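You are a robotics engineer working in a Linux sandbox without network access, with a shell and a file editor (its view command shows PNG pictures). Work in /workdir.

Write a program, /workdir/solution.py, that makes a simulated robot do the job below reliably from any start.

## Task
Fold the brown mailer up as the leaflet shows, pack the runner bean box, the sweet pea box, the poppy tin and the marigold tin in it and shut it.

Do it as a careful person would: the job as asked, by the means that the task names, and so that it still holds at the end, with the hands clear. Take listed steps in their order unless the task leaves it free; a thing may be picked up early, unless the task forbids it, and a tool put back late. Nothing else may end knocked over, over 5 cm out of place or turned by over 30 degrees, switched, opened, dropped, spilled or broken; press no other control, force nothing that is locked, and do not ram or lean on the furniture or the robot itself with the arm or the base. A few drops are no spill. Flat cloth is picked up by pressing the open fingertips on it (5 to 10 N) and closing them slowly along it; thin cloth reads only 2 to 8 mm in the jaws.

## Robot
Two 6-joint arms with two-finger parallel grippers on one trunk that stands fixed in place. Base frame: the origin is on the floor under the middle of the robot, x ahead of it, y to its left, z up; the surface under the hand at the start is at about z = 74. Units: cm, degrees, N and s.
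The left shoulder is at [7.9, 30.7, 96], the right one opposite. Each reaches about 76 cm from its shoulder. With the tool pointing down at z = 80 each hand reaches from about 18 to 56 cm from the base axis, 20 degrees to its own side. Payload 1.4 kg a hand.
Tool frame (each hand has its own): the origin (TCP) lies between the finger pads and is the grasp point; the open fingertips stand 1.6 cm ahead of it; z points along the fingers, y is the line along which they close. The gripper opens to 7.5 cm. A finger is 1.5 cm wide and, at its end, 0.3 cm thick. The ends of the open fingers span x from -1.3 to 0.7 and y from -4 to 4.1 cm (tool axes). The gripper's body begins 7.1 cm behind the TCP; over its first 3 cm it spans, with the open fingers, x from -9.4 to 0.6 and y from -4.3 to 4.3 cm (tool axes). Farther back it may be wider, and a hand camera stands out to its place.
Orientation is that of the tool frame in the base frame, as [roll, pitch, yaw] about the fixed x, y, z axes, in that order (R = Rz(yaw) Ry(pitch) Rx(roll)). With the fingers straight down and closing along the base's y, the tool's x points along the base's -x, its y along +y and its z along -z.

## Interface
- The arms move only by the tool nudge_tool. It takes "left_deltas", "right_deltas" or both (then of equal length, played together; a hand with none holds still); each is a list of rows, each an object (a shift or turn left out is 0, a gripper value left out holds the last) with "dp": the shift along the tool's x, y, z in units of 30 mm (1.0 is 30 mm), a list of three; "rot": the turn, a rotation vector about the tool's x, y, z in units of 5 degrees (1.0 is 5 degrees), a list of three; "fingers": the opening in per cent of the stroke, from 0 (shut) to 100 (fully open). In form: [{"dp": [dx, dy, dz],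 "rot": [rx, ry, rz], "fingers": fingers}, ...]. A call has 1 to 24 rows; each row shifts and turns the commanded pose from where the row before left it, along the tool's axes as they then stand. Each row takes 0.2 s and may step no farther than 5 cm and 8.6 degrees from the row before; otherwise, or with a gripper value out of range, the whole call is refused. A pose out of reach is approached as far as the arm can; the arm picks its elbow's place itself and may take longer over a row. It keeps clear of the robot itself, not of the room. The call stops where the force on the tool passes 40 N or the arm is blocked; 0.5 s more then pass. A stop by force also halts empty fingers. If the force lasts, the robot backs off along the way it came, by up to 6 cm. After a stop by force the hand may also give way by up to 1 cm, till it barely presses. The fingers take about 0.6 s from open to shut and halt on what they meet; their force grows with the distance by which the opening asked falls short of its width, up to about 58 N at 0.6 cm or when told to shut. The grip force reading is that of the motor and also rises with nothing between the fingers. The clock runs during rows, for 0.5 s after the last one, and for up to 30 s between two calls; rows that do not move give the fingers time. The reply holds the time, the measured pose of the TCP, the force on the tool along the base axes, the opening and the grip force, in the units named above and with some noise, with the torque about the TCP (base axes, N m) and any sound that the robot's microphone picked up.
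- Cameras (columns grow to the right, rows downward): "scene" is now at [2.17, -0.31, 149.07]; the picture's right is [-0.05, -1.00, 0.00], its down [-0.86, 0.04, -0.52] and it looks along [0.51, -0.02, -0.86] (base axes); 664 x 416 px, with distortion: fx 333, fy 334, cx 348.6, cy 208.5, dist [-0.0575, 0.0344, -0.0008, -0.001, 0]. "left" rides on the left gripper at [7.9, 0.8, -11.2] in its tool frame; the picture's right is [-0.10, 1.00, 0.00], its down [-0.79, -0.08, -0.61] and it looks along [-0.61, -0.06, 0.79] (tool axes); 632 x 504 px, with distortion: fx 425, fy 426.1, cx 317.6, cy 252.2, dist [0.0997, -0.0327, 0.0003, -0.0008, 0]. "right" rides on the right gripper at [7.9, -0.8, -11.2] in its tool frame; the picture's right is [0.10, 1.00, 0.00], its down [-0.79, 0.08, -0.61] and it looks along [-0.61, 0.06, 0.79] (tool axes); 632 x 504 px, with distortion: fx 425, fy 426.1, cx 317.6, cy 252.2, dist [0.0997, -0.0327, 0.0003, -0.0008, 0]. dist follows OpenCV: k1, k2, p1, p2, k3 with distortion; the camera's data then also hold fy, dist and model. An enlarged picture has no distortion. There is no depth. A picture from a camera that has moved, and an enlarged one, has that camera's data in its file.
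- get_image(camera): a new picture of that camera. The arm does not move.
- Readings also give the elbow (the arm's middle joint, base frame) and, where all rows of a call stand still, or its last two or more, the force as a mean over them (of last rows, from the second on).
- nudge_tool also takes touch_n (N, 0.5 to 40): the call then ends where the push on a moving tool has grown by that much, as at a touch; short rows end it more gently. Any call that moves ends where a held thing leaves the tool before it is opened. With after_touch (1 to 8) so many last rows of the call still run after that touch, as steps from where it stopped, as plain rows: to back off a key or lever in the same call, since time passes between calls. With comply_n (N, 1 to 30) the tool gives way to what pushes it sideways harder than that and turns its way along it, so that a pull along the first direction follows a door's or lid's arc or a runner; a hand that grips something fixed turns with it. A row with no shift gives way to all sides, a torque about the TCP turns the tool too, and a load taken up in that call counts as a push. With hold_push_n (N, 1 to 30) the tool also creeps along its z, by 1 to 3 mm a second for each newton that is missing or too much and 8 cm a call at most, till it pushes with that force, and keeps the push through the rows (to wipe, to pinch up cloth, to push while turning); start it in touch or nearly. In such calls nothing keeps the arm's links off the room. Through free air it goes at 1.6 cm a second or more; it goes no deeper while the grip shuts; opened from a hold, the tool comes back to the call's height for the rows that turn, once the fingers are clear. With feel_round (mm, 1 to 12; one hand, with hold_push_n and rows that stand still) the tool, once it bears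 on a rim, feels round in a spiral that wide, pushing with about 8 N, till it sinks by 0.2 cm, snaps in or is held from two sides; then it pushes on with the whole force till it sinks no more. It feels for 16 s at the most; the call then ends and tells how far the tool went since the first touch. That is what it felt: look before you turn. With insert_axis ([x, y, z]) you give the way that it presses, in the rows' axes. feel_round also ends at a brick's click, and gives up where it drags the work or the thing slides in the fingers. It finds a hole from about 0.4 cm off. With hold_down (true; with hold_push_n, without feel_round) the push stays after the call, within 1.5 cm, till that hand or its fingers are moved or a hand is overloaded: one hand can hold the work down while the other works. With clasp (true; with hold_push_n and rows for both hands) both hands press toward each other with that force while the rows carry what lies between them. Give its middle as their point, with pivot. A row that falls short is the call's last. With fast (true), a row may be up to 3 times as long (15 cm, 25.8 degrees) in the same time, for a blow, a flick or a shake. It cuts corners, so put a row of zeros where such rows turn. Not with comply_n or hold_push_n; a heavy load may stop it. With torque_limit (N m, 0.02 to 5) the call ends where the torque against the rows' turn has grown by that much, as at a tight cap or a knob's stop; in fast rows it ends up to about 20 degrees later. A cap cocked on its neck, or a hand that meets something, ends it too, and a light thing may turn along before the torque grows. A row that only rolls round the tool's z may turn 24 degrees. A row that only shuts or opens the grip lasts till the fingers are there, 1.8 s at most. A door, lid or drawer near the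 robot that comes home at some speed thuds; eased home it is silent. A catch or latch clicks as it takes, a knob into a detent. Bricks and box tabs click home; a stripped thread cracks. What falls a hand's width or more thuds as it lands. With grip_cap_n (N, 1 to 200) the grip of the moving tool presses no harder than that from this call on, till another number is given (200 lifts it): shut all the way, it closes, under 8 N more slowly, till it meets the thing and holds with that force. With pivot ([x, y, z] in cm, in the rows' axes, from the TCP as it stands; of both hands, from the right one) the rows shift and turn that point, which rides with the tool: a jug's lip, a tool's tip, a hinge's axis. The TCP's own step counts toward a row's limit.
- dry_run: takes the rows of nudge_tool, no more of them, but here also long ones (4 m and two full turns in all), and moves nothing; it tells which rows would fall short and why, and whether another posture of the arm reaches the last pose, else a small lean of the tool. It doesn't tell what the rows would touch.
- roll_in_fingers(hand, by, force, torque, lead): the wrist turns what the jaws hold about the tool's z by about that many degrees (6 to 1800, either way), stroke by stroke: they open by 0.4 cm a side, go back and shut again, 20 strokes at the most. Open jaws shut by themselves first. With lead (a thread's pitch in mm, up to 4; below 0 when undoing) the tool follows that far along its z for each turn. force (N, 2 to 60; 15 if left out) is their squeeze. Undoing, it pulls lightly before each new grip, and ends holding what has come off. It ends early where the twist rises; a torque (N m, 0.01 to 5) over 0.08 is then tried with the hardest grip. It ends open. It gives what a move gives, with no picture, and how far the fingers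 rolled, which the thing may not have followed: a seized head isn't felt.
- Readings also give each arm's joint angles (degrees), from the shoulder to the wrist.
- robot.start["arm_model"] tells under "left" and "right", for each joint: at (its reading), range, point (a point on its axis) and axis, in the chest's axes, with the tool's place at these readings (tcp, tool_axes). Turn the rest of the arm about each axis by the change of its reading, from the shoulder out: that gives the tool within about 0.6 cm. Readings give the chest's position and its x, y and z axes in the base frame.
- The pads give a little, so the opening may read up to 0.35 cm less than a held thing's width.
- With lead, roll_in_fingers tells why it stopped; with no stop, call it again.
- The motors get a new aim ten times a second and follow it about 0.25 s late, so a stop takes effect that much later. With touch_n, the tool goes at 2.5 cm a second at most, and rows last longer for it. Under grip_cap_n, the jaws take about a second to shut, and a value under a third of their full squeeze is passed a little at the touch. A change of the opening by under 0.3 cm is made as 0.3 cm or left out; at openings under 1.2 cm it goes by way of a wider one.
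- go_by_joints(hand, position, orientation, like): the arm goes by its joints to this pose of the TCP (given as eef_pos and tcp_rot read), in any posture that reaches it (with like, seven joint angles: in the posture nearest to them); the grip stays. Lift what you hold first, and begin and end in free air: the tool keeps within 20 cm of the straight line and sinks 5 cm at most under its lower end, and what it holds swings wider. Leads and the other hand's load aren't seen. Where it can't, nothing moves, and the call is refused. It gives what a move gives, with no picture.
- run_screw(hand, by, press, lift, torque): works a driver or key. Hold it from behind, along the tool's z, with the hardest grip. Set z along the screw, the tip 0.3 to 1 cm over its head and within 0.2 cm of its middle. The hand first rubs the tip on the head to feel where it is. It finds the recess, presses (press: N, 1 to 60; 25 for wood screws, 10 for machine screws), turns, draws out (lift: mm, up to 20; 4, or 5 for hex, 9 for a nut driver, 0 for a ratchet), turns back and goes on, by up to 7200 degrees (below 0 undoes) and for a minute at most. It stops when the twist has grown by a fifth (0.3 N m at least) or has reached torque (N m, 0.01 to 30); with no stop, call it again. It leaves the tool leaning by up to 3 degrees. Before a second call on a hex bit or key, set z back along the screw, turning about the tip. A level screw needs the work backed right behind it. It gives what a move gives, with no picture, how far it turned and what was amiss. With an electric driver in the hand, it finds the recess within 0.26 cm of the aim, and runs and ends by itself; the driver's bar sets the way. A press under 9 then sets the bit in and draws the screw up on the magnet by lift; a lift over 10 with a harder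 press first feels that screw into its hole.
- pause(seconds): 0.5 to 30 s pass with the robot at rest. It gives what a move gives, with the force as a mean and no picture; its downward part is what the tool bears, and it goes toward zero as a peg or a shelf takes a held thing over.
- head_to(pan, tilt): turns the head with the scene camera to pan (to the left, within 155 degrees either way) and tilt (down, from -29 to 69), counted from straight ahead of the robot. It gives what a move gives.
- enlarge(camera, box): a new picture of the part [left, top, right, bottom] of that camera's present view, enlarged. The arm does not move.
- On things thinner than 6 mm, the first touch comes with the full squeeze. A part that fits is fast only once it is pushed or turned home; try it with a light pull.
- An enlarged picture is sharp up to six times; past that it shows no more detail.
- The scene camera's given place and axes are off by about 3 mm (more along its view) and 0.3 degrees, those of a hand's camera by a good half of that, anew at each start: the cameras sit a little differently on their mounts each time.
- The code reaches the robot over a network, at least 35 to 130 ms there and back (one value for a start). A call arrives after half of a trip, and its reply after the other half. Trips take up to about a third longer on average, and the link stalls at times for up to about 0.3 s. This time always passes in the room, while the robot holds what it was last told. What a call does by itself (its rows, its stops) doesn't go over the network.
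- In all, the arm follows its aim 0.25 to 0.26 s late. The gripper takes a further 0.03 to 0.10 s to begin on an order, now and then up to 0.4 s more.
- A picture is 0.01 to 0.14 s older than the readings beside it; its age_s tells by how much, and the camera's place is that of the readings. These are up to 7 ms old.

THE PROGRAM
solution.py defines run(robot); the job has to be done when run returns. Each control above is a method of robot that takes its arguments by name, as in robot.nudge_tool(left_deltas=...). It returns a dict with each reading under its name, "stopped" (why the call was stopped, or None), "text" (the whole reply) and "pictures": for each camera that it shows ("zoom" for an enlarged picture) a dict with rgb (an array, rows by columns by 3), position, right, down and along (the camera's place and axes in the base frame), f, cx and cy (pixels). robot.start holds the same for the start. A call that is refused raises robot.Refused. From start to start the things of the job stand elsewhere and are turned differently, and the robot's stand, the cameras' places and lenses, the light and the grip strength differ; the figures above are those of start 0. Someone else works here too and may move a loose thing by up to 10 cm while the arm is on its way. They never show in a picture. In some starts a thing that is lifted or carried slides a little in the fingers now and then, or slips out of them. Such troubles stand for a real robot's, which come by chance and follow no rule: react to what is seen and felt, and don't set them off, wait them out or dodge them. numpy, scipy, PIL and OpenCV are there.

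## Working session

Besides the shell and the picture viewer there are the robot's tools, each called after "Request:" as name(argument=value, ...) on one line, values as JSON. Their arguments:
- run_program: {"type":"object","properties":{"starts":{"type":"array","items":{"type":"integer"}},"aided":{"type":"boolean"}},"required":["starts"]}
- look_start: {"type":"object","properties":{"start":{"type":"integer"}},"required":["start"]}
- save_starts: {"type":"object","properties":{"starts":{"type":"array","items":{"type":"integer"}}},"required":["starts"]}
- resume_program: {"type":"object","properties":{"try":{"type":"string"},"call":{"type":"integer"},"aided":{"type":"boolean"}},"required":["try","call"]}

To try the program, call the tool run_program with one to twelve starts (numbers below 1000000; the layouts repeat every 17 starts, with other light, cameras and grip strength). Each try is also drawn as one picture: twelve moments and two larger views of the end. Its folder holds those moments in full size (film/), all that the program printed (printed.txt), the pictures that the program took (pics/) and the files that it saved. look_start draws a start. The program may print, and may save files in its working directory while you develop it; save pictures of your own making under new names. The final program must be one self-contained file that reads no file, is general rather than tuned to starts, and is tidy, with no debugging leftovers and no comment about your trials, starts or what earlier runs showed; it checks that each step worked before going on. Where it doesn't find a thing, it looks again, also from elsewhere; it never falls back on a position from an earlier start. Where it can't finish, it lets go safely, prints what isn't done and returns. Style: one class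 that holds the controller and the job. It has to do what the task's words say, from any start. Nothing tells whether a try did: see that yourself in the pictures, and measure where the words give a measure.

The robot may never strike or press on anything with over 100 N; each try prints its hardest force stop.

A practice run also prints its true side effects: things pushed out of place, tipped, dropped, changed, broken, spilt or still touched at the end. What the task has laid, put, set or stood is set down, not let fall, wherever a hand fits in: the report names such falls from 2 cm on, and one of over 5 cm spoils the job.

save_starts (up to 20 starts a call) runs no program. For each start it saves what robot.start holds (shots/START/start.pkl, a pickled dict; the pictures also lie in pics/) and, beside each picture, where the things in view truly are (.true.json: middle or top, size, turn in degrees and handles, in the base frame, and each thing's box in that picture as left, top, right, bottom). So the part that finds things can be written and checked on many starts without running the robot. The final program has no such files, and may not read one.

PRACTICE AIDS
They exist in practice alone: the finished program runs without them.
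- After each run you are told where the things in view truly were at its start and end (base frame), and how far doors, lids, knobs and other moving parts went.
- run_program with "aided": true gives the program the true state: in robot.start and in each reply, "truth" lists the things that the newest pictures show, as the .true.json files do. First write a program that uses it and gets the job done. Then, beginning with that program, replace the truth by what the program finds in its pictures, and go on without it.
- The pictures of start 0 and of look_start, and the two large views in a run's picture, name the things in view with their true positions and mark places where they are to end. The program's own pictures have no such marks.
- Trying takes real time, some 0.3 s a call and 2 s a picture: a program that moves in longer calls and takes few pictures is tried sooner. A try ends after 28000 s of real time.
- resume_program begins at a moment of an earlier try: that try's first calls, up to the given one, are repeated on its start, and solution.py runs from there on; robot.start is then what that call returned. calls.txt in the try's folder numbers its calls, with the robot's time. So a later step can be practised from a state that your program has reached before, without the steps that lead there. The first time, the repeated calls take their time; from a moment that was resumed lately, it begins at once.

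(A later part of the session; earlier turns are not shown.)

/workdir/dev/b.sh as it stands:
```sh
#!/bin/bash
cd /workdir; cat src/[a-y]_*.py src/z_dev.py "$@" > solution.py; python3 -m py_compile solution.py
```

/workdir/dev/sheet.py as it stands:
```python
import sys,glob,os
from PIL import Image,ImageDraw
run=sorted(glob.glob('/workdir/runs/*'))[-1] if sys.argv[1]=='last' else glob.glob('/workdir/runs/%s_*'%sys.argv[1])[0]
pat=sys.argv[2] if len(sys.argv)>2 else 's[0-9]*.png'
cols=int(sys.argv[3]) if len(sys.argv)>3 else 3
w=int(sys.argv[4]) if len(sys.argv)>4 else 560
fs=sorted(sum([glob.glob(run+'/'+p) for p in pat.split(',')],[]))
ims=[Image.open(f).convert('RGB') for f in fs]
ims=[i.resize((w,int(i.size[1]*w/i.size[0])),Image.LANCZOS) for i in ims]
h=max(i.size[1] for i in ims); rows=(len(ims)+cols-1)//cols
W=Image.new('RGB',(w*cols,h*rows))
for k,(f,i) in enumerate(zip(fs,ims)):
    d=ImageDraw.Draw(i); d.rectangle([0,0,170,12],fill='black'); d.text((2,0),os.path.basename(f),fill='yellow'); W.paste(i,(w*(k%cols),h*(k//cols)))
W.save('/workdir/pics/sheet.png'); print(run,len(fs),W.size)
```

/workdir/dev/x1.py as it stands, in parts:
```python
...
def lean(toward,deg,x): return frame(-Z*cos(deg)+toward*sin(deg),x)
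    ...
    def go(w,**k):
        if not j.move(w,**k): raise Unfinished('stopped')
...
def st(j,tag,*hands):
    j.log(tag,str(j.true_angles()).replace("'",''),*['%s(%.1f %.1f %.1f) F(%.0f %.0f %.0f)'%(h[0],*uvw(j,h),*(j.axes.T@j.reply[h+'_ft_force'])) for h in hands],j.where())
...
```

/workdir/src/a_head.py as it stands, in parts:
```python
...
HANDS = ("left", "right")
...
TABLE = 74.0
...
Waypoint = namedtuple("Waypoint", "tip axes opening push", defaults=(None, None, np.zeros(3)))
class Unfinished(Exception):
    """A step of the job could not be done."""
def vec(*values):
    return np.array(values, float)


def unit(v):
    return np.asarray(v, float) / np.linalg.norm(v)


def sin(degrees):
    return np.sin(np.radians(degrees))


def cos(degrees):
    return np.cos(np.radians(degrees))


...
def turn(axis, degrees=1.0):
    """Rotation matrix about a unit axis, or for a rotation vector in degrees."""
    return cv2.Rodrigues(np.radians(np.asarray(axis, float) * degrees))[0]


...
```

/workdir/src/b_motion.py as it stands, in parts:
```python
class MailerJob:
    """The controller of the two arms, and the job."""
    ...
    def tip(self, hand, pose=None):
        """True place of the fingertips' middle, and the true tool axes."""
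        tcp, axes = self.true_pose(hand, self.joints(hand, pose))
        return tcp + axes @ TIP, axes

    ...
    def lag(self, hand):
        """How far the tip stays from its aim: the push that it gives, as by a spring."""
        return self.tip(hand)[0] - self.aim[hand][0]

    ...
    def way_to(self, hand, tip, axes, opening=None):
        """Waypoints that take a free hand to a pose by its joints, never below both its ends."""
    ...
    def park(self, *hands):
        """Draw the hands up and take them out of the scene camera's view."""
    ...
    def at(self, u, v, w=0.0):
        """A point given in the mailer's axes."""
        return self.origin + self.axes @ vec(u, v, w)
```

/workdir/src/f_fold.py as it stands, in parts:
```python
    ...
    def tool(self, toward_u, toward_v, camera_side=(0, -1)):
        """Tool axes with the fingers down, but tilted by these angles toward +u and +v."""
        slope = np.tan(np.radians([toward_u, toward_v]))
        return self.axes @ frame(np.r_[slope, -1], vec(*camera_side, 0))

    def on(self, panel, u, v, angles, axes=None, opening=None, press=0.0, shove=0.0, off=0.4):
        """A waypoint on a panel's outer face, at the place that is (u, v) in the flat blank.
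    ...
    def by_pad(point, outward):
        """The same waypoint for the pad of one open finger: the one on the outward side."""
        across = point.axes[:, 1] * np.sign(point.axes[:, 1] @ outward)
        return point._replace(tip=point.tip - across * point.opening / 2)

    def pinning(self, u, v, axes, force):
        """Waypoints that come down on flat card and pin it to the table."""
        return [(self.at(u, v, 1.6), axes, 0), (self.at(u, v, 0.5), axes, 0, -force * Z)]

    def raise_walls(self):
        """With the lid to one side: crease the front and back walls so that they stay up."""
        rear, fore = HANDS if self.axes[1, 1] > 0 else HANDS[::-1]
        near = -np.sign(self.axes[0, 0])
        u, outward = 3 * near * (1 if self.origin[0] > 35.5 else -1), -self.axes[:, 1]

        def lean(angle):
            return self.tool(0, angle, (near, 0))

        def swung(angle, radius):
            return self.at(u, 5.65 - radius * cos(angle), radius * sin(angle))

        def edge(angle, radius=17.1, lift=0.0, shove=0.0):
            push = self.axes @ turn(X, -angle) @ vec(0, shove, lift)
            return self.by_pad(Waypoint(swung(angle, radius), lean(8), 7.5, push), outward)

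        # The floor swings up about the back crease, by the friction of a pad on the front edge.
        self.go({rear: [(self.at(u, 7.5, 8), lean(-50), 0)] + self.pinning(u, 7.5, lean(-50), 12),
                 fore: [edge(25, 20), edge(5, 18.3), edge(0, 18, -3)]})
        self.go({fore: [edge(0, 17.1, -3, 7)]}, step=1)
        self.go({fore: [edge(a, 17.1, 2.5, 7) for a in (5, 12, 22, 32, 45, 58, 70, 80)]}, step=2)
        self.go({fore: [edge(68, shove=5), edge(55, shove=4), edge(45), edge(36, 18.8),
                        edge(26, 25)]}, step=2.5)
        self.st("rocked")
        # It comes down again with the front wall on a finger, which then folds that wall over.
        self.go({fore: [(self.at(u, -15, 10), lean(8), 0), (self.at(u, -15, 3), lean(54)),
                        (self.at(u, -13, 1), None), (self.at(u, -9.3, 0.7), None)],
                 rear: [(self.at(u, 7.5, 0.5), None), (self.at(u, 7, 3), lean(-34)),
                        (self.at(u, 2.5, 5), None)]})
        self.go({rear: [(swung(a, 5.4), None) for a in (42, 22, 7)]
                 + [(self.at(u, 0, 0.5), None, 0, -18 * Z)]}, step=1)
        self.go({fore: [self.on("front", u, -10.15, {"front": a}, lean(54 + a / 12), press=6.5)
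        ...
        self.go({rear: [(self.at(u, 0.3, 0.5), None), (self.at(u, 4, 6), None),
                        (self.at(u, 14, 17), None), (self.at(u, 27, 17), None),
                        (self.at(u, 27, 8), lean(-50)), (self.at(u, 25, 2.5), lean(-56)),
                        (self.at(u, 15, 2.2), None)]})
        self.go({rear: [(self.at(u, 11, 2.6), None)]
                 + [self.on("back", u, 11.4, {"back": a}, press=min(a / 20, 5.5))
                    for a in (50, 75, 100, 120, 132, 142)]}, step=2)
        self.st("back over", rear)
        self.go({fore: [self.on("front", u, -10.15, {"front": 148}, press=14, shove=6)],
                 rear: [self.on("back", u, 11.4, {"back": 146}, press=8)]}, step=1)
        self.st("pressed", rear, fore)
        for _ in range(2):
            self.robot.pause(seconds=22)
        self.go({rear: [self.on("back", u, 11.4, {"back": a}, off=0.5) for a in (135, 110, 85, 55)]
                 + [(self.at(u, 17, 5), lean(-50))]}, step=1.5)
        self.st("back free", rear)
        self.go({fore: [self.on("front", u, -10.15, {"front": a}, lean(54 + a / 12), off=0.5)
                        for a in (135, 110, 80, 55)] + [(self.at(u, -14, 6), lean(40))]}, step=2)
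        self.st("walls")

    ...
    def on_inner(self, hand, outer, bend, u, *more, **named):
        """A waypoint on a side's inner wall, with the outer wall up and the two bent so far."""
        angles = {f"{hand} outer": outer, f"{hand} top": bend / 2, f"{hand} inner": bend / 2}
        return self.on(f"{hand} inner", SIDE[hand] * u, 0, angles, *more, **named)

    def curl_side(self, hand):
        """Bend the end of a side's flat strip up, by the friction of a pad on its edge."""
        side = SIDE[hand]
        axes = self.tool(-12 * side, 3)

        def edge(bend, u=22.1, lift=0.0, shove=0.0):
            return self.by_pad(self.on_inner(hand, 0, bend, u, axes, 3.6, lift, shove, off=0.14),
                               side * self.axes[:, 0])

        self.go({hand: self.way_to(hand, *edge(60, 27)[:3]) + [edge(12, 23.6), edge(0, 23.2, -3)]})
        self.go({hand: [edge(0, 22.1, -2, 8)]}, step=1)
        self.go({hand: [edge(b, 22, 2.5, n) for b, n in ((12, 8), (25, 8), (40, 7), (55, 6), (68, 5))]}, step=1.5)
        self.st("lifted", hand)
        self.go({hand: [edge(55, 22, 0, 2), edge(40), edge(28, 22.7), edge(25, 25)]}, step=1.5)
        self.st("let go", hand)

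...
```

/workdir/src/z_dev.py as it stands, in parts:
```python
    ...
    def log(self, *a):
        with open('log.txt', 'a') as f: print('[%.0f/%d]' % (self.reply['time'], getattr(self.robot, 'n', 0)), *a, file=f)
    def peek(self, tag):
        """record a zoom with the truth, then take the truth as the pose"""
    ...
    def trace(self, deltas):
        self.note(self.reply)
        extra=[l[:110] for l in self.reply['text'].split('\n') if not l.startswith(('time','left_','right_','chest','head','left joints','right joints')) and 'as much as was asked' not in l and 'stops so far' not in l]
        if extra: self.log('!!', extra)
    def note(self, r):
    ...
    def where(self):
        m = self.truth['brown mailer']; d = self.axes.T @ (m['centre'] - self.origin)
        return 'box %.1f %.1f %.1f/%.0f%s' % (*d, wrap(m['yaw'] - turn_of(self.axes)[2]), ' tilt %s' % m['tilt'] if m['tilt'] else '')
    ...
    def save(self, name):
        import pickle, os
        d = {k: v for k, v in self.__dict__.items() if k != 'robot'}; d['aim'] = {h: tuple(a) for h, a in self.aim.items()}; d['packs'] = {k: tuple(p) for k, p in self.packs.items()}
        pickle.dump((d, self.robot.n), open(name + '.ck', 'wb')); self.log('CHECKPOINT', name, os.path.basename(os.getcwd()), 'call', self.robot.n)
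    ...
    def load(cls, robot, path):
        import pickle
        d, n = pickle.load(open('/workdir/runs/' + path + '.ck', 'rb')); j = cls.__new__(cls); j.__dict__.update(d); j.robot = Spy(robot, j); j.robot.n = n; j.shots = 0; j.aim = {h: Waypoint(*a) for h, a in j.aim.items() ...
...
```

View /workdir/runs/060_start11/film.png

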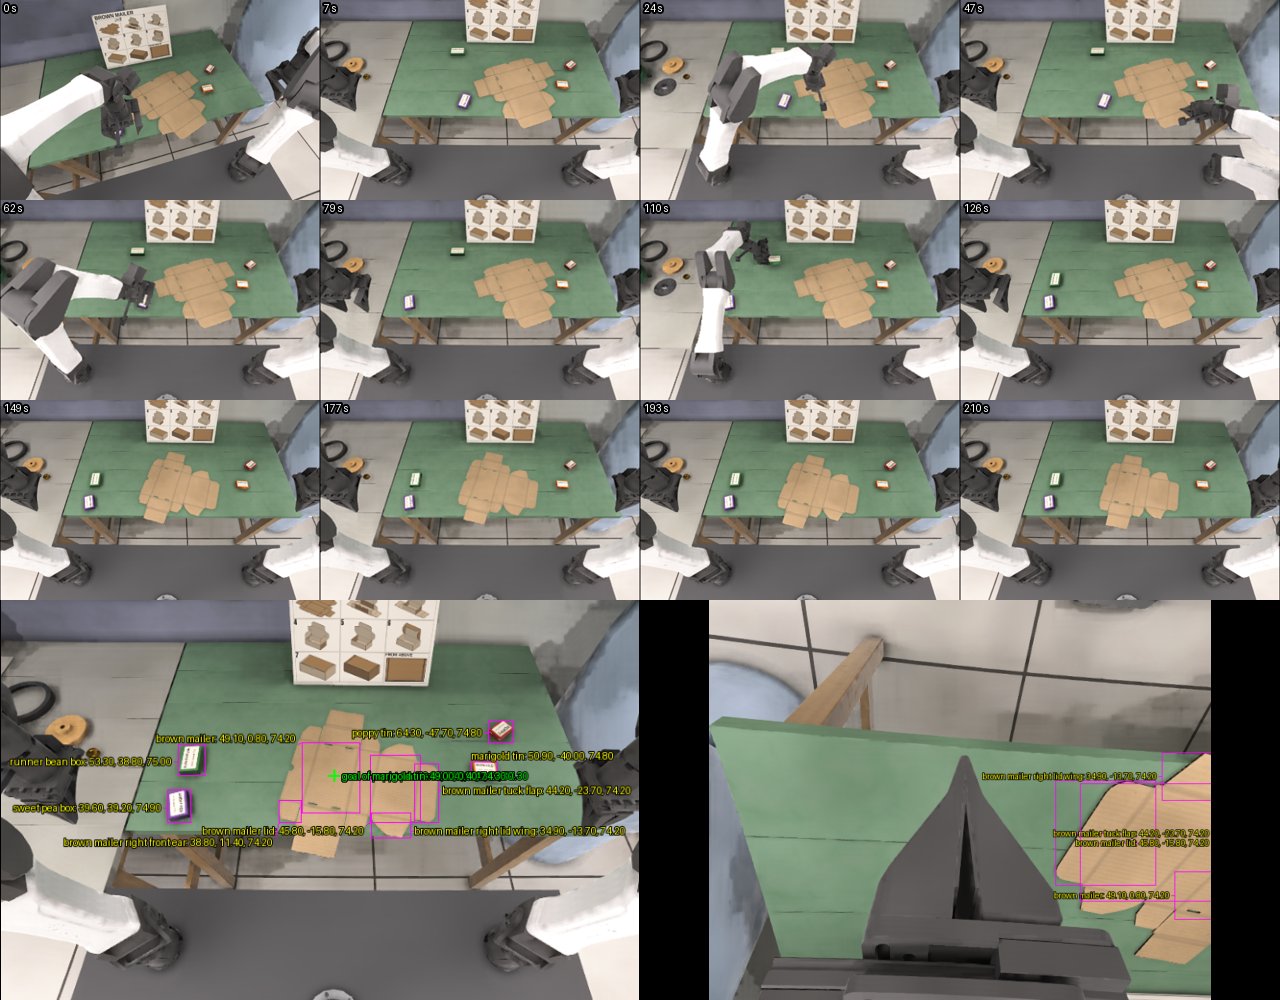

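```bash
cd /workdir && python3 - <<'EOF'
import re
p='src/f_fold.py'; s=open(p).read()
old=s[s.index("        def swung(angle, radius):"):s.index("        self.st(\"rocked\")")]
new='''        def swung(angle, radius):
            return self.at(u, 5.65 - radius * cos(angle), radius * sin(angle))

        def edge(angle, beyond=0.0, lift=0.0, shove=0.0):
            push = self.axes @ turn(X, -angle) @ vec(0, shove, lift)
            return self.by_pad(Waypoint(swung(angle, 17.1 + beyond), lean(8), 7.5, push), outward)

        # The floor swings up about the back crease.
        self.go({rear: self.way_to(rear, self.at(u, 7.5, 8), lean(-50), 0) + self.pinning(u, 7.5, lean(-50), 15),
                 fore: self.way_to(fore, *edge(25, 3)[:3])})
        self.lift_edge(fore, edge, [(3, 8, 16, 26), (36, 46, 58, 70, 80)])
        self.go({fore: [edge(68, shove=5), edge(55, shove=4), edge(45), edge(36, 1.7), edge(26, 8)]}, step=2.5)
'''
s=s.replace(old,new)
s=s.replace('''    def raise_walls(self):''','''    def lift_edge(self, hand, edge, stages):
        """Swing flat card up by the friction of a pad on its edge; anew and harder if it slips off."""
        for shove in (8, 10, 11, 12):
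            self.go({hand: [edge(5, 1.2), edge(0, 1, -3)]})
            self.go({hand: [edge(0, 0, -3, shove)]}, step=1)
            for angles in stages:
                self.go({hand: [edge(a, 0, 2.5, shove * cos(a / 1.6)) for a in angles]}, step=0.8)
                self.st("lift %d %d lag %.1f" % (shove, angles[-1], self.lag(hand) @ unit(edge(angles[-1], shove=1).push)), hand)
                if self.lag(hand) @ unit(edge(angles[-1], shove=1).push) > 1.6:
                    self.go({hand: [edge(angles[-1], 2), edge(25, 3)]})
                    break
            else:
                return
        raise Unfinished("the card slipped off the finger")

    def raise_walls(self):''')
old=s[s.index("        def edge(bend, u=22.1"):s.index("        self.st(\"let go\", hand)")]
new='''        def edge(bend, beyond=0.0, lift=0.0, shove=0.0):
            return self.by_pad(self.on_inner(hand, 0, bend, 22.05 + beyond, axes, 3.6, lift, shove, off=0.14),
                               side * self.axes[:, 0])

        self.go({hand: self.way_to(hand, *edge(60, 5)[:3])})
        self.lift_edge(hand, edge, [(12, 25, 40, 55, 68)])
        self.go({hand: [edge(55, shove=2), edge(40), edge(28, 0.7), edge(25, 3)]}, step=1.5)
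'''
s=s.replace(old,new)
open(p,'w').write(s)
p='src/z_dev.py'; s=open(p).read()
s=s.replace("        if extra: self.log('!!', extra)","        if extra: self.log('!!', extra); open('stops.txt','a').write('call %d\\n%s\\n%s\\n' % (self.robot.n, self.reply['text'], {h: (a.tip, a.axes[:,2], a.push) for h, a in self.aim.items()}))")
open(p,'w').write(s)
EOF
cat > dev/e34.py <<'EOF'
@guarded
def run(robot):
    j=MailerJob.load(robot,'060_start6/A')
    j.raise_walls(); j.park(); j.peek('walls'); j.save('walls')
EOF
dev/b.sh dev/x1.py dev/e34.py
```

```text
(no output)
```

Request:
resume_program(try="060_start6", call=107, aided=true)

```text
start 6: the program ran to its end; ended at 198 s after 19 calls; force stops 0; side effects: seed mailer back is still touched; picture: runs/062_start6/film.png
truly, at the start (base frame, cm): brown mailer middle [46.3, -3.5, 74.1], turned -104.0 degrees; runner bean box middle [61.3, 25.4, 75.0], turned -72.0 degrees; brown mailer inside top [46.7, -3.6, 74.3], turned -104.0 degrees; sweet pea box middle [38.4, 27.0, 74.9], turned -17.0 degrees; poppy tin middle [58.5, -40.3, 74.8], turned -125.0 degrees; marigold tin middle [50.7, -28.8, 74.8], turned -82.0 degrees; brown mailer left front ear middle [41.1, 10.4, 74.1], turned to -0.0 degrees (shut 90.0, open 0.0); brown mailer front wall middle [38.1, -1.4, 74.1], turned to 0.0 degrees (shut 90.0, open 0.0); brown mailer left outer wall middle [49.5, 9.1, 74.1], turned to -0.0 degrees (shut 90.0, open 0.0); brown mailer left wall top middle [50.3, 12.3, 74.1], turned to 0.0 degrees (shut 90.0, open 0.0); brown mailer left inner wall middle [51.1, 15.4, 74.1], turned to 0.0 degrees (shut 90.0, open 0.0); brown mailer right front ear middle [35.2, -13.3, 74.1], turned to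 -0.0 degrees (shut 90.0, open 0.0); brown mailer left back ear middle [57.5, 6.3, 74.1], turned to 0.0 degrees (shut 90.0, open 0.0); brown mailer back wall middle [54.6, -5.6, 74.1], turned to -0.0 degrees (shut 90.0, open 0.0); brown mailer right inner wall middle [41.6, -22.3, 74.1], turned to 0.0 degrees (shut 90.0, open 0.0); brown mailer right outer wall middle [43.2, -16.1, 74.1], turned to -0.0 degrees (shut 90.0, open 0.0)
truly, at the end (base frame, cm): brown mailer middle [41.3, 3.7, 76.2], turned -179.0 degrees; runner bean box middle [51.7, 49.4, 75.0], turned 23.0 degrees; brown mailer inside top [41.3, 3.3, 76.2], turned -179.0 degrees; sweet pea box middle [40.0, 41.7, 74.9], turned 19.0 degrees; poppy tin middle [58.5, -40.3, 74.8], turned -125.0 degrees; marigold tin middle [37.6, -51.9, 74.8], turned 145.0 degrees; brown mailer back wall middle [41.5, -4.5, 74.2], turned to 20.9 degrees (shut 90.0, open 0.0); brown mailer front wall middle [41.1, 11.6, 79.3], turned to 1.2 degrees (shut 90.0, open 0.0); brown mailer right back ear middle [29.2, -4.6, 74.2], turned to 0.0 degrees (shut 90.0, open 0.0); brown mailer lid middle [41.6, -12.9, 74.2], turned to 0.4 degrees (shut 90.0, open 0.0); brown mailer right front ear middle [28.9, 11.3, 79.2], turned to -0.0 degrees (shut 90.0, open 0.0); brown mailer right lid wing middle [30.5, -13.2, 74.2], turned to 0.1 degrees (shut 90.0, open 0.0); brown mailer right outer wall middle [28.3, 3.4, 76.3], turned to 3.3 degrees (shut 90.0, open 0.0); brown mailer right wall top middle [25.1, 3.3, 76.5], turned to 0.0 degrees (shut 90.0, open 0.0); brown mailer tuck flap middle [41.8, -20.9, 74.2], turned to 0.0 degrees (shut 90.0, open 0.0); brown mailer left back ear middle [53.7, -4.1, 74.2], turned to 0.0 degrees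 (shut 90.0, open 0.0)
truly, parts that move: brown mailer left front ear turns from 90 (shut) to 0 (open) degrees: -0 at the start, -0 to -0 on the way, 0 at the end; brown mailer front wall turns from 90 (shut) to 0 (open) degrees: 0 at the start, 0 to 6.5 on the way, 1.2 at the end; brown mailer left outer wall turns from 90 (shut) to 0 (open) degrees: -0 at the start, -0 to -0 on the way, -0 at the end; brown mailer left wall top turns from 90 (shut) to 0 (open) degrees: 0 at the start, 0 to 0 on the way, 0 at the end; brown mailer left inner wall turns from 90 (shut) to 0 (open) degrees: 0 at the start, 0 to 0 on the way, 0 at the end; brown mailer right front ear turns from 90 (shut) to 0 (open) degrees: -0 at the start, -0 to -0 on the way, -0 at the end; brown mailer left back ear turns from 90 (shut) to 0 (open) degrees: 0 at the start, 0 to 0.1 on the way, 0 at the end; brown mailer back wall turns from 90 (shut) to 0 (open) degrees: -0 at the start, -0 to 78 on the way, 20.9 at the end
FAILED Unfinished('the card slipped off the finger')
```

```bash
cd /workdir && d=$(ls -d runs/* | tail -1); cut -c1-200 $d/log.txt
```

```text
[170/112] lift 8 26 lag 2.9 {} l(3.3 -2.6 8.5) F(-0 0 -0) box -0.4 -0.1 0.3/-0 tilt 1
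[177/116] lift 10 26 lag 0.7 {fw:6 bw:25 row:2} l(3.2 -5.2 8.1) F(0 -9 1) box -0.4 0.5 2.6/-0 tilt 25
[182/117] lift 10 80 lag 2.0 {fw:4 bw:78 row:2} l(3.0 6.8 15.4) F(4 -5 -2) box -0.4 4.5 5.7/-0 tilt 78
[189/121] lift 11 26 lag 4.4 {bw:44 row:3} l(2.6 -0.8 8.6) F(-2 2 -2) box -0.5 1.6 4.1/-0 tilt 45
[196/125] lift 12 26 lag 4.9 {bw:46 row:4} l(2.7 -0.2 8.6) F(-0 0 -2) box -0.5 1.7 4.3/-0 tilt 46
Traceback (most recent call last):
  File "solution.py", line 1483, in run
    try: f(robot)
         ~^^^^^^^
  File "solution.py", line 1494, in run
    j.raise_walls(); j.park(); j.peek('walls'); j.save('walls')
    ~~~~~~~~~~~~~^^
  File "solution.py", line 1110, in raise_walls
    self.lift_edge(fore, edge, [(3, 8, 16, 26), (36, 46, 58, 70, 80)])
    ~~~~~~~~~~~~~~^^^^^^^^^^^^^^^^^^^^^^^^^^^^^^^^^^^^^^^^^^^^^^^^^^^^
  File "solution.py", line 1089, in lift_edge
    raise Unfinished("the card slipped off the finger")
<run_path>.Unfinished: the card slipped off the finger
```

```bash
cd /workdir && cat > dev/e34.py <<'EOF'
@guarded
def run(robot):
    j=MailerJob.load(robot,'060_start6/A'); self=j
    rear, fore = HANDS if self.axes[1, 1] > 0 else HANDS[::-1]
    near = -np.sign(self.axes[0, 0])
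    u, outward = 3 * near * (1 if self.origin[0] > 35.5 else -1), -self.axes[:, 1]
    def lean(angle): return self.tool(0, angle, (near, 0))
    def swung(angle, radius): return self.at(u, 5.65 - radius * cos(angle), radius * sin(angle))
    self.go({rear: [(self.at(u, 7.5, 8), lean(-50), 0)] + self.pinning(u, 7.5, lean(-50), 18)})
    for L in (8,1,-4):
      for step,unload in ((.8,1),(2,0)):
        out=[]
        for N in (5,7,9,12):
            def edge(angle, beyond=0.0, lift=0.0, shove=0.0):
                push = self.axes @ turn(X, -angle) @ vec(0, shove, lift)
                return self.by_pad(Waypoint(swung(angle, 17.1 + beyond), lean(L), 5, push), outward)
            self.go({fore:[edge(15,2),edge(5,1.2),edge(0,1,-3)]})
            self.go({fore:[edge(0,0,-3,N)]+[edge(0,0,-1,N)]*unload},step=1)
            b0=j.truth['back wall']['now']
            self.go({fore:[edge(a,0,2.5,N) for a in ((2,5,13) if unload else (5,13))]},step=step)
            out.append('N%d %.1f>%.0f fw%.0f'%(N,b0,j.truth['back wall']['now'],j.truth['front wall']['now']))
            self.go({fore:[edge(13,0,0,0),edge(13,2)]})
        j.log(L,step,' | '.join(out),j.where())
EOF
dev/b.sh dev/x1.py dev/e34.py
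```

```text
(no output)
```

Request:
resume_program(try="060_start6", call=107, aided=true)

```text
start 6: the program ran to its end; ended at 299 s after 97 calls; force stops 0; side effects: seed mailer back is still touched; picture: runs/063_start6/film.png
truly, at the start (base frame, cm): brown mailer middle [46.3, -3.5, 74.1], turned -104.0 degrees; runner bean box middle [61.3, 25.4, 75.0], turned -72.0 degrees; brown mailer inside top [46.7, -3.6, 74.3], turned -104.0 degrees; sweet pea box middle [38.4, 27.0, 74.9], turned -17.0 degrees; poppy tin middle [58.5, -40.3, 74.8], turned -125.0 degrees; marigold tin middle [50.7, -28.8, 74.8], turned -82.0 degrees; brown mailer left front ear middle [41.1, 10.4, 74.1], turned to -0.0 degrees (shut 90.0, open 0.0); brown mailer front wall middle [38.1, -1.4, 74.1], turned to 0.0 degrees (shut 90.0, open 0.0); brown mailer left outer wall middle [49.5, 9.1, 74.1], turned to -0.0 degrees (shut 90.0, open 0.0); brown mailer left wall top middle [50.3, 12.3, 74.1], turned to 0.0 degrees (shut 90.0, open 0.0); brown mailer left inner wall middle [51.1, 15.4, 74.1], turned to 0.0 degrees (shut 90.0, open 0.0); brown mailer right front ear middle [35.2, -13.3, 74.1], turned to -0.0 degrees (shut 90.0, open 0.0); brown mailer left back ear middle [57.5, 6.3, 74.1], turned to 0.0 degrees (shut 90.0, open 0.0); brown mailer back wall middle [54.6, -5.6, 74.1], turned to -0.0 degrees (shut 90.0, open 0.0); brown mailer right inner wall middle [41.6, -22.3, 74.1], turned to 0.0 degrees (shut 90.0, open 0.0); brown mailer right outer wall middle [43.2, -16.1, 74.1], turned to -0.0 degrees (shut 90.0, open 0.0)
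truly, at the end (base frame, cm): brown mailer middle [41.2, 4.2, 74.2], turned -179.0 degrees; runner bean box middle [51.7, 49.4, 75.0], turned 23.0 degrees; brown mailer inside top [41.3, 3.8, 74.3], turned -179.0 degrees; sweet pea box middle [40.0, 41.7, 74.9], turned 19.0 degrees; poppy tin middle [58.5, -40.3, 74.8], turned -125.0 degrees; marigold tin middle [37.6, -51.9, 74.8], turned 145.0 degrees; brown mailer back wall middle [41.4, -4.3, 74.1], turned to -0.0 degrees (shut 90.0, open 0.0); brown mailer front wall middle [41.1, 12.8, 74.2], turned to -0.0 degrees (shut 90.0, open 0.0); brown mailer lid middle [41.6, -12.7, 74.2], turned to 0.0 degrees (shut 90.0, open 0.0); brown mailer right back ear middle [29.2, -4.4, 74.2], turned to 0.1 degrees (shut 90.0, open 0.0); brown mailer right front ear middle [28.8, 12.4, 74.2], turned to 0.8 degrees (shut 90.0, open 0.0); brown mailer right lid wing middle [30.5, -13.0, 74.2], turned to 0.1 degrees (shut 90.0, open 0.0); brown mailer right outer wall middle [28.2, 4.0, 74.2], turned to 0.1 degrees (shut 90.0, open 0.0); brown mailer right wall top middle [25.0, 3.9, 74.2], turned to -0.2 degrees (shut 90.0, open 0.0); brown mailer tuck flap middle [41.8, -20.7, 74.2], turned to 0.0 degrees (shut 90.0, open 0.0); brown mailer left back ear middle [53.7, -3.9, 74.2], turned to 0.1 degrees (shut 90.0, open 0.0)
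truly, parts that move: brown mailer left front ear turns from 90 (shut) to 0 (open) degrees: -0 at the start, -0.1 to 0.8 on the way, 0.8 at the end; brown mailer front wall turns from 90 (shut) to 0 (open) degrees: 0 at the start, 0 to 6.1 on the way, -0 at the end; brown mailer left outer wall turns from 90 (shut) to 0 (open) degrees: -0 at the start, -0 to 0.2 on the way, 0.2 at the end; brown mailer left wall top turns from 90 (shut) to 0 (open) degrees: 0 at the start, 0 to 0 on the way, 0 at the end; brown mailer left inner wall turns from 90 (shut) to 0 (open) degrees: 0 at the start, 0 to 0 on the way, 0 at the end; brown mailer right front ear turns from 90 (shut) to 0 (open) degrees: -0 at the start, -0.1 to 0.9 on the way, 0.8 at the end; brown mailer left back ear turns from 90 (shut) to 0 (open) degrees: 0 at the start, 0 to 0.1 on the way, 0.1 at the end; brown mailer back wall turns from 90 (shut) to 0 (open) degrees: -0 at the start, -0 to 12.1 on the way, -0 at the end
```

```bash
cd /workdir && d=$(ls -d runs/* | tail -1); cut -c1-200 $d/log.txt
```

```text
[188/124] 8 0.8 N5 0.7>11 fw4 | N7 0.2>11 fw4 | N9 0.1>11 fw4 | N12 0.6>11 fw5 box -0.4 -0.1 0.2/-0
[209/140] 8 2 N5 0.0>11 fw4 | N7 0.1>12 fw4 | N9 -0.0>11 fw5 | N12 0.0>11 fw5 box -0.4 -0.2 0.2/-0
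[234/156] 1 0.8 N5 0.2>11 fw4 | N7 0.9>12 fw5 | N9 0.1>11 fw5 | N12 0.8>11 fw6 box -0.4 -0.2 0.2/-0
[254/172] 1 2 N5 -0.0>11 fw4 | N7 -0.0>11 fw4 | N9 -0.0>11 fw5 | N12 -0.0>11 fw5 box -0.4 -0.2 0.2/-0
[278/188] -4 0.8 N5 -0.0>-0 fw0 | N7 -0.0>-0 fw-0 | N9 -0.0>-0 fw-0 | N12 -0.0>-0 fw-0 box -0.4 -0.2 0.2/-0
[299/204] -4 2 N5 -0.0>-0 fw-0 | N7 -0.0>-0 fw-0 | N9 -0.0>-0 fw-0 | N12 -0.0>-0 fw-0 box -0.4 -0.2 0.2/-0
```

```bash
cd /workdir && cat > dev/e34.py <<'EOF'
@guarded
def run(robot):
    j=MailerJob.load(robot,'060_start6/A'); self=j
    rear, fore = HANDS if self.axes[1, 1] > 0 else HANDS[::-1]
    near = -np.sign(self.axes[0, 0])
    u, outward = 3 * near * (1 if self.origin[0] > 35.5 else -1), -self.axes[:, 1]
    def lean(angle): return self.tool(0, angle, (near, 0))
    def swung(angle, radius): return self.at(u, 5.65 - radius * cos(angle), radius * sin(angle))
    self.go({rear: [(self.at(u, 7.5, 8), lean(-50), 0)] + self.pinning(u, 7.5, lean(-50), 18)})
    for L,O in ((8,7.5),(8,5),(2,5),(14,5)):
        for N in (6,12):
            out=[]
            def edge(angle, beyond=0.0, lift=0.0, shove=0.0):
                push = self.axes @ turn(X, -angle) @ vec(0, shove, lift)
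                return self.by_pad(Waypoint(swung(angle, 17.1 + beyond), lean(L), O, push), outward)
            def rel():
                b,f=j.truth['back wall']['now'],j.truth['front wall']['now']; t,R=j.tip(fore); y=R[:,1]*np.sign(R[:,1]@outward)
                w=(t+y*O/2)[2]-TABLE; out.append('%.1f/%.1f %.2f'%(b,f,w-11.3*sin(b)-5.8*sin(b+f)))
            self.go({fore:[edge(15,2),edge(5,1.2),edge(0,1,-3)]}); rel()
            self.go({fore:[edge(0,0,-3,N)]},step=1); rel()
            self.go({fore:[edge(a,0,2.5,N) for a in (5,)]},step=2); rel()
            self.go({fore:[edge(a,0,2.5,N) for a in (14,)]},step=2); rel()
            for _ in range(2): j.reply=j.robot.pause(seconds=3); rel()
            self.go({fore:[edge(13,0,0,0),edge(13,2)]})
            j.log(L,O,N,' | '.join(out))
EOF
dev/b.sh dev/x1.py dev/e34.py
```

```text
(no output)
```

Request:
resume_program(try="060_start6", call=107, aided=true)

```text
start 6: the program ran to its end; ended at 268 s after 57 calls; force stops 0; side effects: seed mailer back is still touched; picture: runs/064_start6/film.png
truly, at the start (base frame, cm): brown mailer middle [46.3, -3.5, 74.1], turned -104.0 degrees; runner bean box middle [61.3, 25.4, 75.0], turned -72.0 degrees; brown mailer inside top [46.7, -3.6, 74.3], turned -104.0 degrees; sweet pea box middle [38.4, 27.0, 74.9], turned -17.0 degrees; poppy tin middle [58.5, -40.3, 74.8], turned -125.0 degrees; marigold tin middle [50.7, -28.8, 74.8], turned -82.0 degrees; brown mailer left front ear middle [41.1, 10.4, 74.1], turned to -0.0 degrees (shut 90.0, open 0.0); brown mailer front wall middle [38.1, -1.4, 74.1], turned to 0.0 degrees (shut 90.0, open 0.0); brown mailer left outer wall middle [49.5, 9.1, 74.1], turned to -0.0 degrees (shut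 90.0, open 0.0); brown mailer left wall top middle [50.3, 12.3, 74.1], turned to 0.0 degrees (shut 90.0, open 0.0); brown mailer left inner wall middle [51.1, 15.4, 74.1], turned to 0.0 degrees (shut 90.0, open 0.0); brown mailer right front ear middle [35.2, -13.3, 74.1], turned to -0.0 degrees (shut 90.0, open 0.0); brown mailer left back ear middle [57.5, 6.3, 74.1], turned to 0.0 degrees (shut 90.0, open 0.0); brown mailer back wall middle [54.6, -5.6, 74.1], turned to -0.0 degrees (shut 90.0, open 0.0); brown mailer right inner wall middle [41.6, -22.3, 74.1], turned to 0.0 degrees (shut 90.0, open 0.0); brown mailer right outer wall middle [43.2, -16.1, 74.1], turned to -0.0 degrees (shut 90.0, open 0.0)
truly, at the end (base frame, cm): brown mailer middle [41.3, 4.1, 74.2], turned -179.0 degrees; runner bean box middle [51.7, 49.4, 75.0], turned 23.0 degrees; brown mailer inside top [41.3, 3.7, 74.3], turned -179.0 degrees; sweet pea box middle [40.0, 41.7, 74.9], turned 19.0 degrees; poppy tin middle [58.5, -40.3, 74.8], turned -125.0 degrees; marigold tin middle [37.6, -51.9, 74.8], turned 145.0 degrees; brown mailer back wall middle [41.4, -4.5, 74.1], turned to 0.1 degrees (shut 90.0, open 0.0); brown mailer front wall middle [41.1, 12.6, 74.2], turned to 0.0 degrees (shut 90.0, open 0.0); brown mailer right back ear middle [29.2, -4.6, 74.2], turned to 0.1 degrees (shut 90.0, open 0.0); brown mailer lid middle [41.6, -12.9, 74.1], turned to 0.0 degrees (shut 90.0, open 0.0); brown mailer right lid wing middle [30.5, -13.2, 74.2], turned to 0.1 degrees (shut 90.0, open 0.0); brown mailer right front ear middle [28.9, 12.2, 74.2], turned to 0.1 degrees (shut 90.0, open 0.0); brown mailer right outer wall middle [28.3, 3.8, 74.2], turned to 0.2 degrees (shut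 90.0, open 0.0); brown mailer right wall top middle [25.0, 3.7, 74.2], turned to -0.1 degrees (shut 90.0, open 0.0); brown mailer tuck flap middle [41.8, -20.9, 74.2], turned to 0.0 degrees (shut 90.0, open 0.0); brown mailer left back ear middle [53.7, -4.1, 74.2], turned to 0.1 degrees (shut 90.0, open 0.0)
truly, parts that move: brown mailer left front ear turns from 90 (shut) to 0 (open) degrees: -0 at the start, -0.1 to 0.8 on the way, 0.6 at the end; brown mailer front wall turns from 90 (shut) to 0 (open) degrees: 0 at the start, 0 to 6.2 on the way, 0 at the end; brown mailer left outer wall turns from 90 (shut) to 0 (open) degrees: -0 at the start, -0 to -0 on the way, -0 at the end; brown mailer left wall top turns from 90 (shut) to 0 (open) degrees: 0 at the start, 0 to 0 on the way, 0 at the end; brown mailer left inner wall turns from 90 (shut) to 0 (open) degrees: 0 at the start, 0 to 0 on the way, 0 at the end; brown mailer right front ear turns from 90 (shut) to 0 (open) degrees: -0 at the start, -0.1 to 0.3 on the way, 0.1 at the end; brown mailer left back ear turns from 90 (shut) to 0 (open) degrees: 0 at the start, 0 to 0.1 on the way, 0.1 at the end; brown mailer back wall turns from 90 (shut) to 0 (open) degrees: -0 at the start, -0 to 12.1 on the way, 0.1 at the end
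```

```bash
cd /workdir && d=$(ls -d runs/* | tail -1); cut -c1-200 $d/log.txt
```

```text
[176/115] 8 7.5 6 -0.0/-0.0 0.08 | -0.0/-0.0 0.12 | 4.5/1.2 0.20 | 11.8/4.3 0.18 | 11.8/4.3 0.18 | 11.8/4.4 0.18
[190/122] 8 7.5 12 0.1/0.5 -0.03 | 0.0/0.5 0.09 | 5.3/1.3 0.14 | 12.0/5.6 0.10 | 12.0/5.6 0.09 | 12.1/5.6 0.07
[202/129] 8 5 6 0.0/0.1 0.05 | -0.0/-0.0 0.11 | 4.8/1.3 0.23 | 11.8/4.3 0.25 | 11.8/4.4 0.22 | 11.8/4.4 0.23
[216/136] 8 5 12 0.1/0.4 -0.02 | 0.0/0.4 0.14 | 5.0/1.1 0.16 | 11.7/5.4 0.14 | 11.7/5.4 0.14 | 11.7/5.4 0.15
[229/143] 2 5 6 -0.0/-0.0 0.14 | -0.0/-0.0 0.06 | 4.8/1.2 0.14 | 12.0/4.2 0.17 | 12.0/4.3 0.15 | 12.0/4.4 0.15
[242/150] 2 5 12 -0.0/-0.0 0.17 | 0.0/-0.0 0.10 | 4.8/1.0 0.19 | 11.4/5.3 0.14 | 11.4/5.3 0.14 | 11.5/5.4 0.11
[255/157] 14 5 6 0.1/0.3 0.06 | -0.0/-0.0 0.15 | 4.6/1.3 0.27 | 0.2/0.3 4.51 | 0.1/0.3 4.95 | 0.1/0.3 4.95
[268/164] 14 5 12 0.1/0.3 0.05 | 0.1/-0.0 0.23 | 4.6/1.5 0.24 | 11.8/6.1 0.23 | 11.8/6.1 0.23 | 11.8/6.2 0.23
```

```bash
cd /workdir && python3 - <<'EOF'
p='src/f_fold.py'; s=open(p).read()
old=s[s.index("    def lift_edge("):s.index("    def raise_walls(self):")]
new='''    def lift_edge(self, hand, edge, first, then):
        """Swing flat card up by the friction of a pad on its edge; anew and harder if it slips off."""
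        for shove in (11, 12, 13, 13):
            self.go({hand: [edge(5, 1.2), edge(0, 1, -3)]})
            self.go({hand: [edge(0, 0, -4, shove), edge(0, 0, -2, shove), edge(0, 0, -2, shove)]}, step=1)
            self.go({hand: [edge(a, 0, min(a / 4, 2.5), shove) for a in first]}, step=1)
            self.st("lift %d lag %.1f" % (shove, self.lag(hand) @ unit(edge(first[-1], shove=1).push)), hand)
            if self.lag(hand) @ unit(edge(first[-1], shove=1).push) < 2.2:
                return self.go({hand: [edge(a, 0, 2.5, shove * cos(a / 1.4)) for a in then]}, step=1.5)
            self.go({hand: [edge(first[-1], 2)]})
        raise Unfinished("the card slipped off the finger")

'''
s=s.replace(old,new)
s=s.replace("lean(8), 7.5, push), outward)","lean(5), 7.5, push), outward)")
s=s.replace("self.lift_edge(fore, edge, [(3, 8, 16, 26), (36, 46, 58, 70, 80)])","self.lift_edge(fore, edge, (3, 8, 16, 26), (36, 46, 58, 70, 80))")
s=s.replace("self.pinning(u, 7.5, lean(-50), 15)","self.pinning(u, 7.5, lean(-50), 18)")
s=s.replace("self.lift_edge(hand, edge, [(12, 25, 40, 55, 68)])","self.lift_edge(hand, edge, (6, 15, 28, 40), (55, 68))")
s=s.replace("axes = self.tool(-12 * side, 3)","axes = self.tool(-7 * side, 3)").replace("22.05 + beyond, axes, 3.6,","22.05 + beyond, axes, 5,")
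old=s[s.index('''        self.go({fore: [self.on("front", u, -10.15, {"front": 148}'''):s.index('''        self.go({rear: [self.on("back", u, 11.4, {"back": a}, off=0.5)''')]
new='''        self.hold({fore: self.on("front", u, -10.15, {"front": 146}, press=12, shove=6),
                   rear: self.on("back", u, 11.4, {"back": 146}, press=7)}, 42, {fore: 17, rear: 9})
        self.st("pressed", rear, fore)
'''
s=s.replace(old,new)
s=s.replace('''    def raise_walls(self):''','''    def hold(self, points, seconds, most):
        """Keep card bent to the waypoints while its creases set, with the push that this takes."""
        points = dict(points)
        for _ in range(round(seconds / 3)):
            self.go({hand: [point] for hand, point in points.items()})
            self.reply = self.robot.pause(seconds=2.3)
            for hand, point in points.items():
                way, force = unit(point.push), np.linalg.norm(point.push)
                short = np.clip(-self.lag(hand) @ way, -0.6, 0.6)
                points[hand] = point._replace(push=way * np.clip(force + 3 * short, 1, most[hand]))
            if _ % 4 == 0: self.st("hold %s" % [round(np.linalg.norm(p.push), 1) for p in points.values()], *points)

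    def raise_walls(self):''')
open(p,'w').write(s)
EOF
cat > dev/e34.py <<'EOF'
@guarded
def run(robot):
    j=MailerJob.load(robot,'060_start6/A')
    j.raise_walls(); j.park(); j.peek('walls'); j.save('walls')
EOF
dev/b.sh dev/x1.py dev/e34.py
```

```text
(no output)
```

Request:
resume_program(try="060_start6", call=107, aided=true)

```text
start 6: the program ran to its end; ended at 180 s after 8 calls; force stops 1, the hardest at 45 N; side effects: seed mailer back is still touched; seed mailer lid is still touched; picture: runs/065_start6/film.png
truly, at the start (base frame, cm): brown mailer middle [46.3, -3.5, 74.1], turned -104.0 degrees; runner bean box middle [61.3, 25.4, 75.0], turned -72.0 degrees; brown mailer inside top [46.7, -3.6, 74.3], turned -104.0 degrees; sweet pea box middle [38.4, 27.0, 74.9], turned -17.0 degrees; poppy tin middle [58.5, -40.3, 74.8], turned -125.0 degrees; marigold tin middle [50.7, -28.8, 74.8], turned -82.0 degrees; brown mailer left front ear middle [41.1, 10.4, 74.1], turned to -0.0 degrees (shut 90.0, open 0.0); brown mailer front wall middle [38.1, -1.4, 74.1], turned to 0.0 degrees (shut 90.0, open 0.0); brown mailer left outer wall middle [49.5, 9.1, 74.1], turned to -0.0 degrees (shut 90.0, open 0.0); brown mailer left wall top middle [50.3, 12.3, 74.1], turned to 0.0 degrees (shut 90.0, open 0.0); brown mailer left inner wall middle [51.1, 15.4, 74.1], turned to 0.0 degrees (shut 90.0, open 0.0); brown mailer right front ear middle [35.2, -13.3, 74.1], turned to -0.0 degrees (shut 90.0, open 0.0); brown mailer left back ear middle [57.5, 6.3, 74.1], turned to 0.0 degrees (shut 90.0, open 0.0); brown mailer back wall middle [54.6, -5.6, 74.1], turned to -0.0 degrees (shut 90.0, open 0.0); brown mailer right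 inner wall middle [41.6, -22.3, 74.1], turned to 0.0 degrees (shut 90.0, open 0.0); brown mailer right outer wall middle [43.2, -16.1, 74.1], turned to -0.0 degrees (shut 90.0, open 0.0)
truly, at the end (base frame, cm): brown mailer middle [40.5, 6.0, 76.3], turned -175.0 degrees; runner bean box middle [51.7, 49.4, 75.0], turned 23.0 degrees; brown mailer inside top [40.5, 5.6, 76.5], turned -175.0 degrees; sweet pea box middle [40.0, 41.7, 74.9], turned 19.0 degrees; poppy tin middle [58.5, -40.3, 74.8], turned -125.0 degrees; marigold tin middle [37.6, -51.9, 74.8], turned 145.0 degrees; brown mailer back wall middle [41.0, -2.3, 77.6], turned to 24.1 degrees (shut 90.0, open 0.0); brown mailer front wall middle [39.7, 14.5, 76.2], turned to 0.5 degrees (shut 90.0, open 0.0); brown mailer right back ear middle [29.0, -3.2, 75.5], turned to 1.2 degrees (shut 90.0, open 0.0); brown mailer lid middle [41.1, -9.9, 81.1], turned to -0.8 degrees (shut 90.0, open 0.0); brown mailer right lid wing middle [30.2, -11.0, 79.2], turned to 0.5 degrees (shut 90.0, open 0.0); brown mailer right front ear middle [27.7, 13.3, 74.2], turned to 1.2 degrees (shut 90.0, open 0.0); brown mailer right outer wall middle [27.7, 4.9, 74.1], turned to 0.6 degrees (shut 90.0, open 0.0); brown mailer left front ear middle [51.8, 15.5, 78.3], turned to 0.0 degrees (shut 90.0, open 0.0); brown mailer right wall top middle [24.6, 4.6, 73.6], turned to -0.1 degrees (shut 90.0, open 0.0); brown mailer left back ear middle [53.0, -1.0, 79.7], turned to 0.2 degrees (shut 90.0, open 0.0)
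truly, parts that move: brown mailer left front ear turns from 90 (shut) to 0 (open) degrees: -0 at the start, -0 to -0 on the way, 0 at the end; brown mailer front wall turns from 90 (shut) to 0 (open) degrees: 0 at the start, 0 to 7.3 on the way, 0.5 at the end; brown mailer left outer wall turns from 90 (shut) to 0 (open) degrees: -0 at the start, -0 to -0 on the way, -0 at the end; brown mailer left wall top turns from 90 (shut) to 0 (open) degrees: 0 at the start, 0 to 0 on the way, 0 at the end; brown mailer left inner wall turns from 90 (shut) to 0 (open) degrees: 0 at the start, 0 to 0 on the way, 0 at the end; brown mailer right front ear turns from 90 (shut) to 0 (open) degrees: -0 at the start, -0 to 1.2 on the way, 1.2 at the end; brown mailer left back ear turns from 90 (shut) to 0 (open) degrees: 0 at the start, 0 to 0.2 on the way, 0.2 at the end; brown mailer back wall turns from 90 (shut) to 0 (open) degrees: -0 at the start, -0 to 24.1 on the way, 24.1 at the end
FAILED Unfinished('a move was cut short')
```

```bash
cd /workdir && d=$(ls -d runs/* | tail -1); cut -c1-200 $d/log.txt
```

```text
[170/112] lift 11 lag 0.5 {fw:7 bw:22 row:2} l(3.0 -5.5 7.7) F(-1 -10 1) box -0.4 0.4 2.3/-0 tilt 22
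[176/114] rocked {bw:18 row:3} box -0.4 0.2 1.9/-0 tilt 18
[180/115] !! ['stopped in row 15 (left hand): the force on the tool passed its limit at 45 N (the readings are from after the']
Traceback (most recent call last):
  File "solution.py", line 1490, in run
    try: f(robot)
         ~^^^^^^^
  File "solution.py", line 1501, in run
    j.raise_walls(); j.park(); j.peek('walls'); j.save('walls')
    ~~~~~~~~~~~~~^^
  File "solution.py", line 1123, in raise_walls
    self.go({fore: [(self.at(u, -15, 10), lean(8), 0), (self.at(u, -15, 3), lean(54)),
    ~~~~~~~^^^^^^^^^^^^^^^^^^^^^^^^^^^^^^^^^^^^^^^^^^^^^^^^^^^^^^^^^^^^^^^^^^^^^^^^^^^
  File "solution.py", line 408, in go
    raise Unfinished("a move was cut short")
<run_path>.Unfinished: a move was cut short
```

```bash
cd /workdir && cat runs/065_start6/stops.txt | cut -c1-600; cat runs/065_start6/calls.txt | tail -9; ls runs/065_start6/film; python3 dev/sheet.py last 'film/*.png' 4 500
```

```text
call 115
time: 179.6
left_eef_pos: [37.82, 18.26, 75.35]
left_tcp_rot: [-128.8, 4.0, -178.8]
left_ft_force: [-0.3, 0.5, 1.0]
left_moment: [-0.03, -0.02, 0.04]
left_finger_gap: 0.0
left_gripper_force: 0.0
left_joint angles: [-2.1, 45.7, 0.0, 114.5, 16.9, 38.7, -1.4]
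left_elbow: [26.92, 30.78, 114.4]
right_eef_pos: [37.02, -2.81, 78.61]
right_tcp_rot: [153.4, -5.8, 176.0]
right_ft_force: [-2.4, -0.2, -0.8]
right_moment: [-0.02, 0.05, -0.04]
right_finger_gap: 0.0
right_gripper_force: 45.9
right_joint angles: [28.0, 42.4, 0.0, 98.6, 28.8, 64.7, 35.7]
right_elbow: [23.51, -20.7, 115.5]
left joints allow a turn about the tool's z of: [120.0, -120.0]
right joints allow a turn about the tool's z of: [80.0, -160.0]
chest position: [0.01, -0.0, 95.98]
chest axes: [[1.0, 0.0, 0.0], [0.0, 1.0, 0.0001], [0.0, -0.0001, 1.0]]
head pan, tilt: [-0.1, 62.1]
stops so far: 1, the hardest at 45 N
stopped in row 15 (left hand): the force on the tool passed its limit at 45 N (the readings are from after the stop); the commanded pose is now the measured one
{'left': (array([37.59, 13.25, 74.7 ]), array([ 0.02, -0.81, -0.59]), array([0., 0., 0.])), 'right': (array([37.86,  1.46, 79.  ]), array([-0.01,  0.56, -0.83]), array([0., 0., 0.]))}
107 157.4 s enlarge
108 162.9 s nudge_tool
109 164.7 s nudge_tool
110 165.9 s nudge_tool
111 167.7 s nudge_tool
112 170.1 s nudge_tool
113 173.1 s nudge_tool
114 175.9 s nudge_tool
115 179.6 s nudge_tool
00_157s.png
01_157s.png
02_166s.png
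03_166s.png
04_166s.png
05_166s.png
06_176s.png
07_176s.png
08_176s.png
09_176s.png
10_180s.png
11_180s.png
/workdir/runs/065_start6 12 (2000, 936)
```

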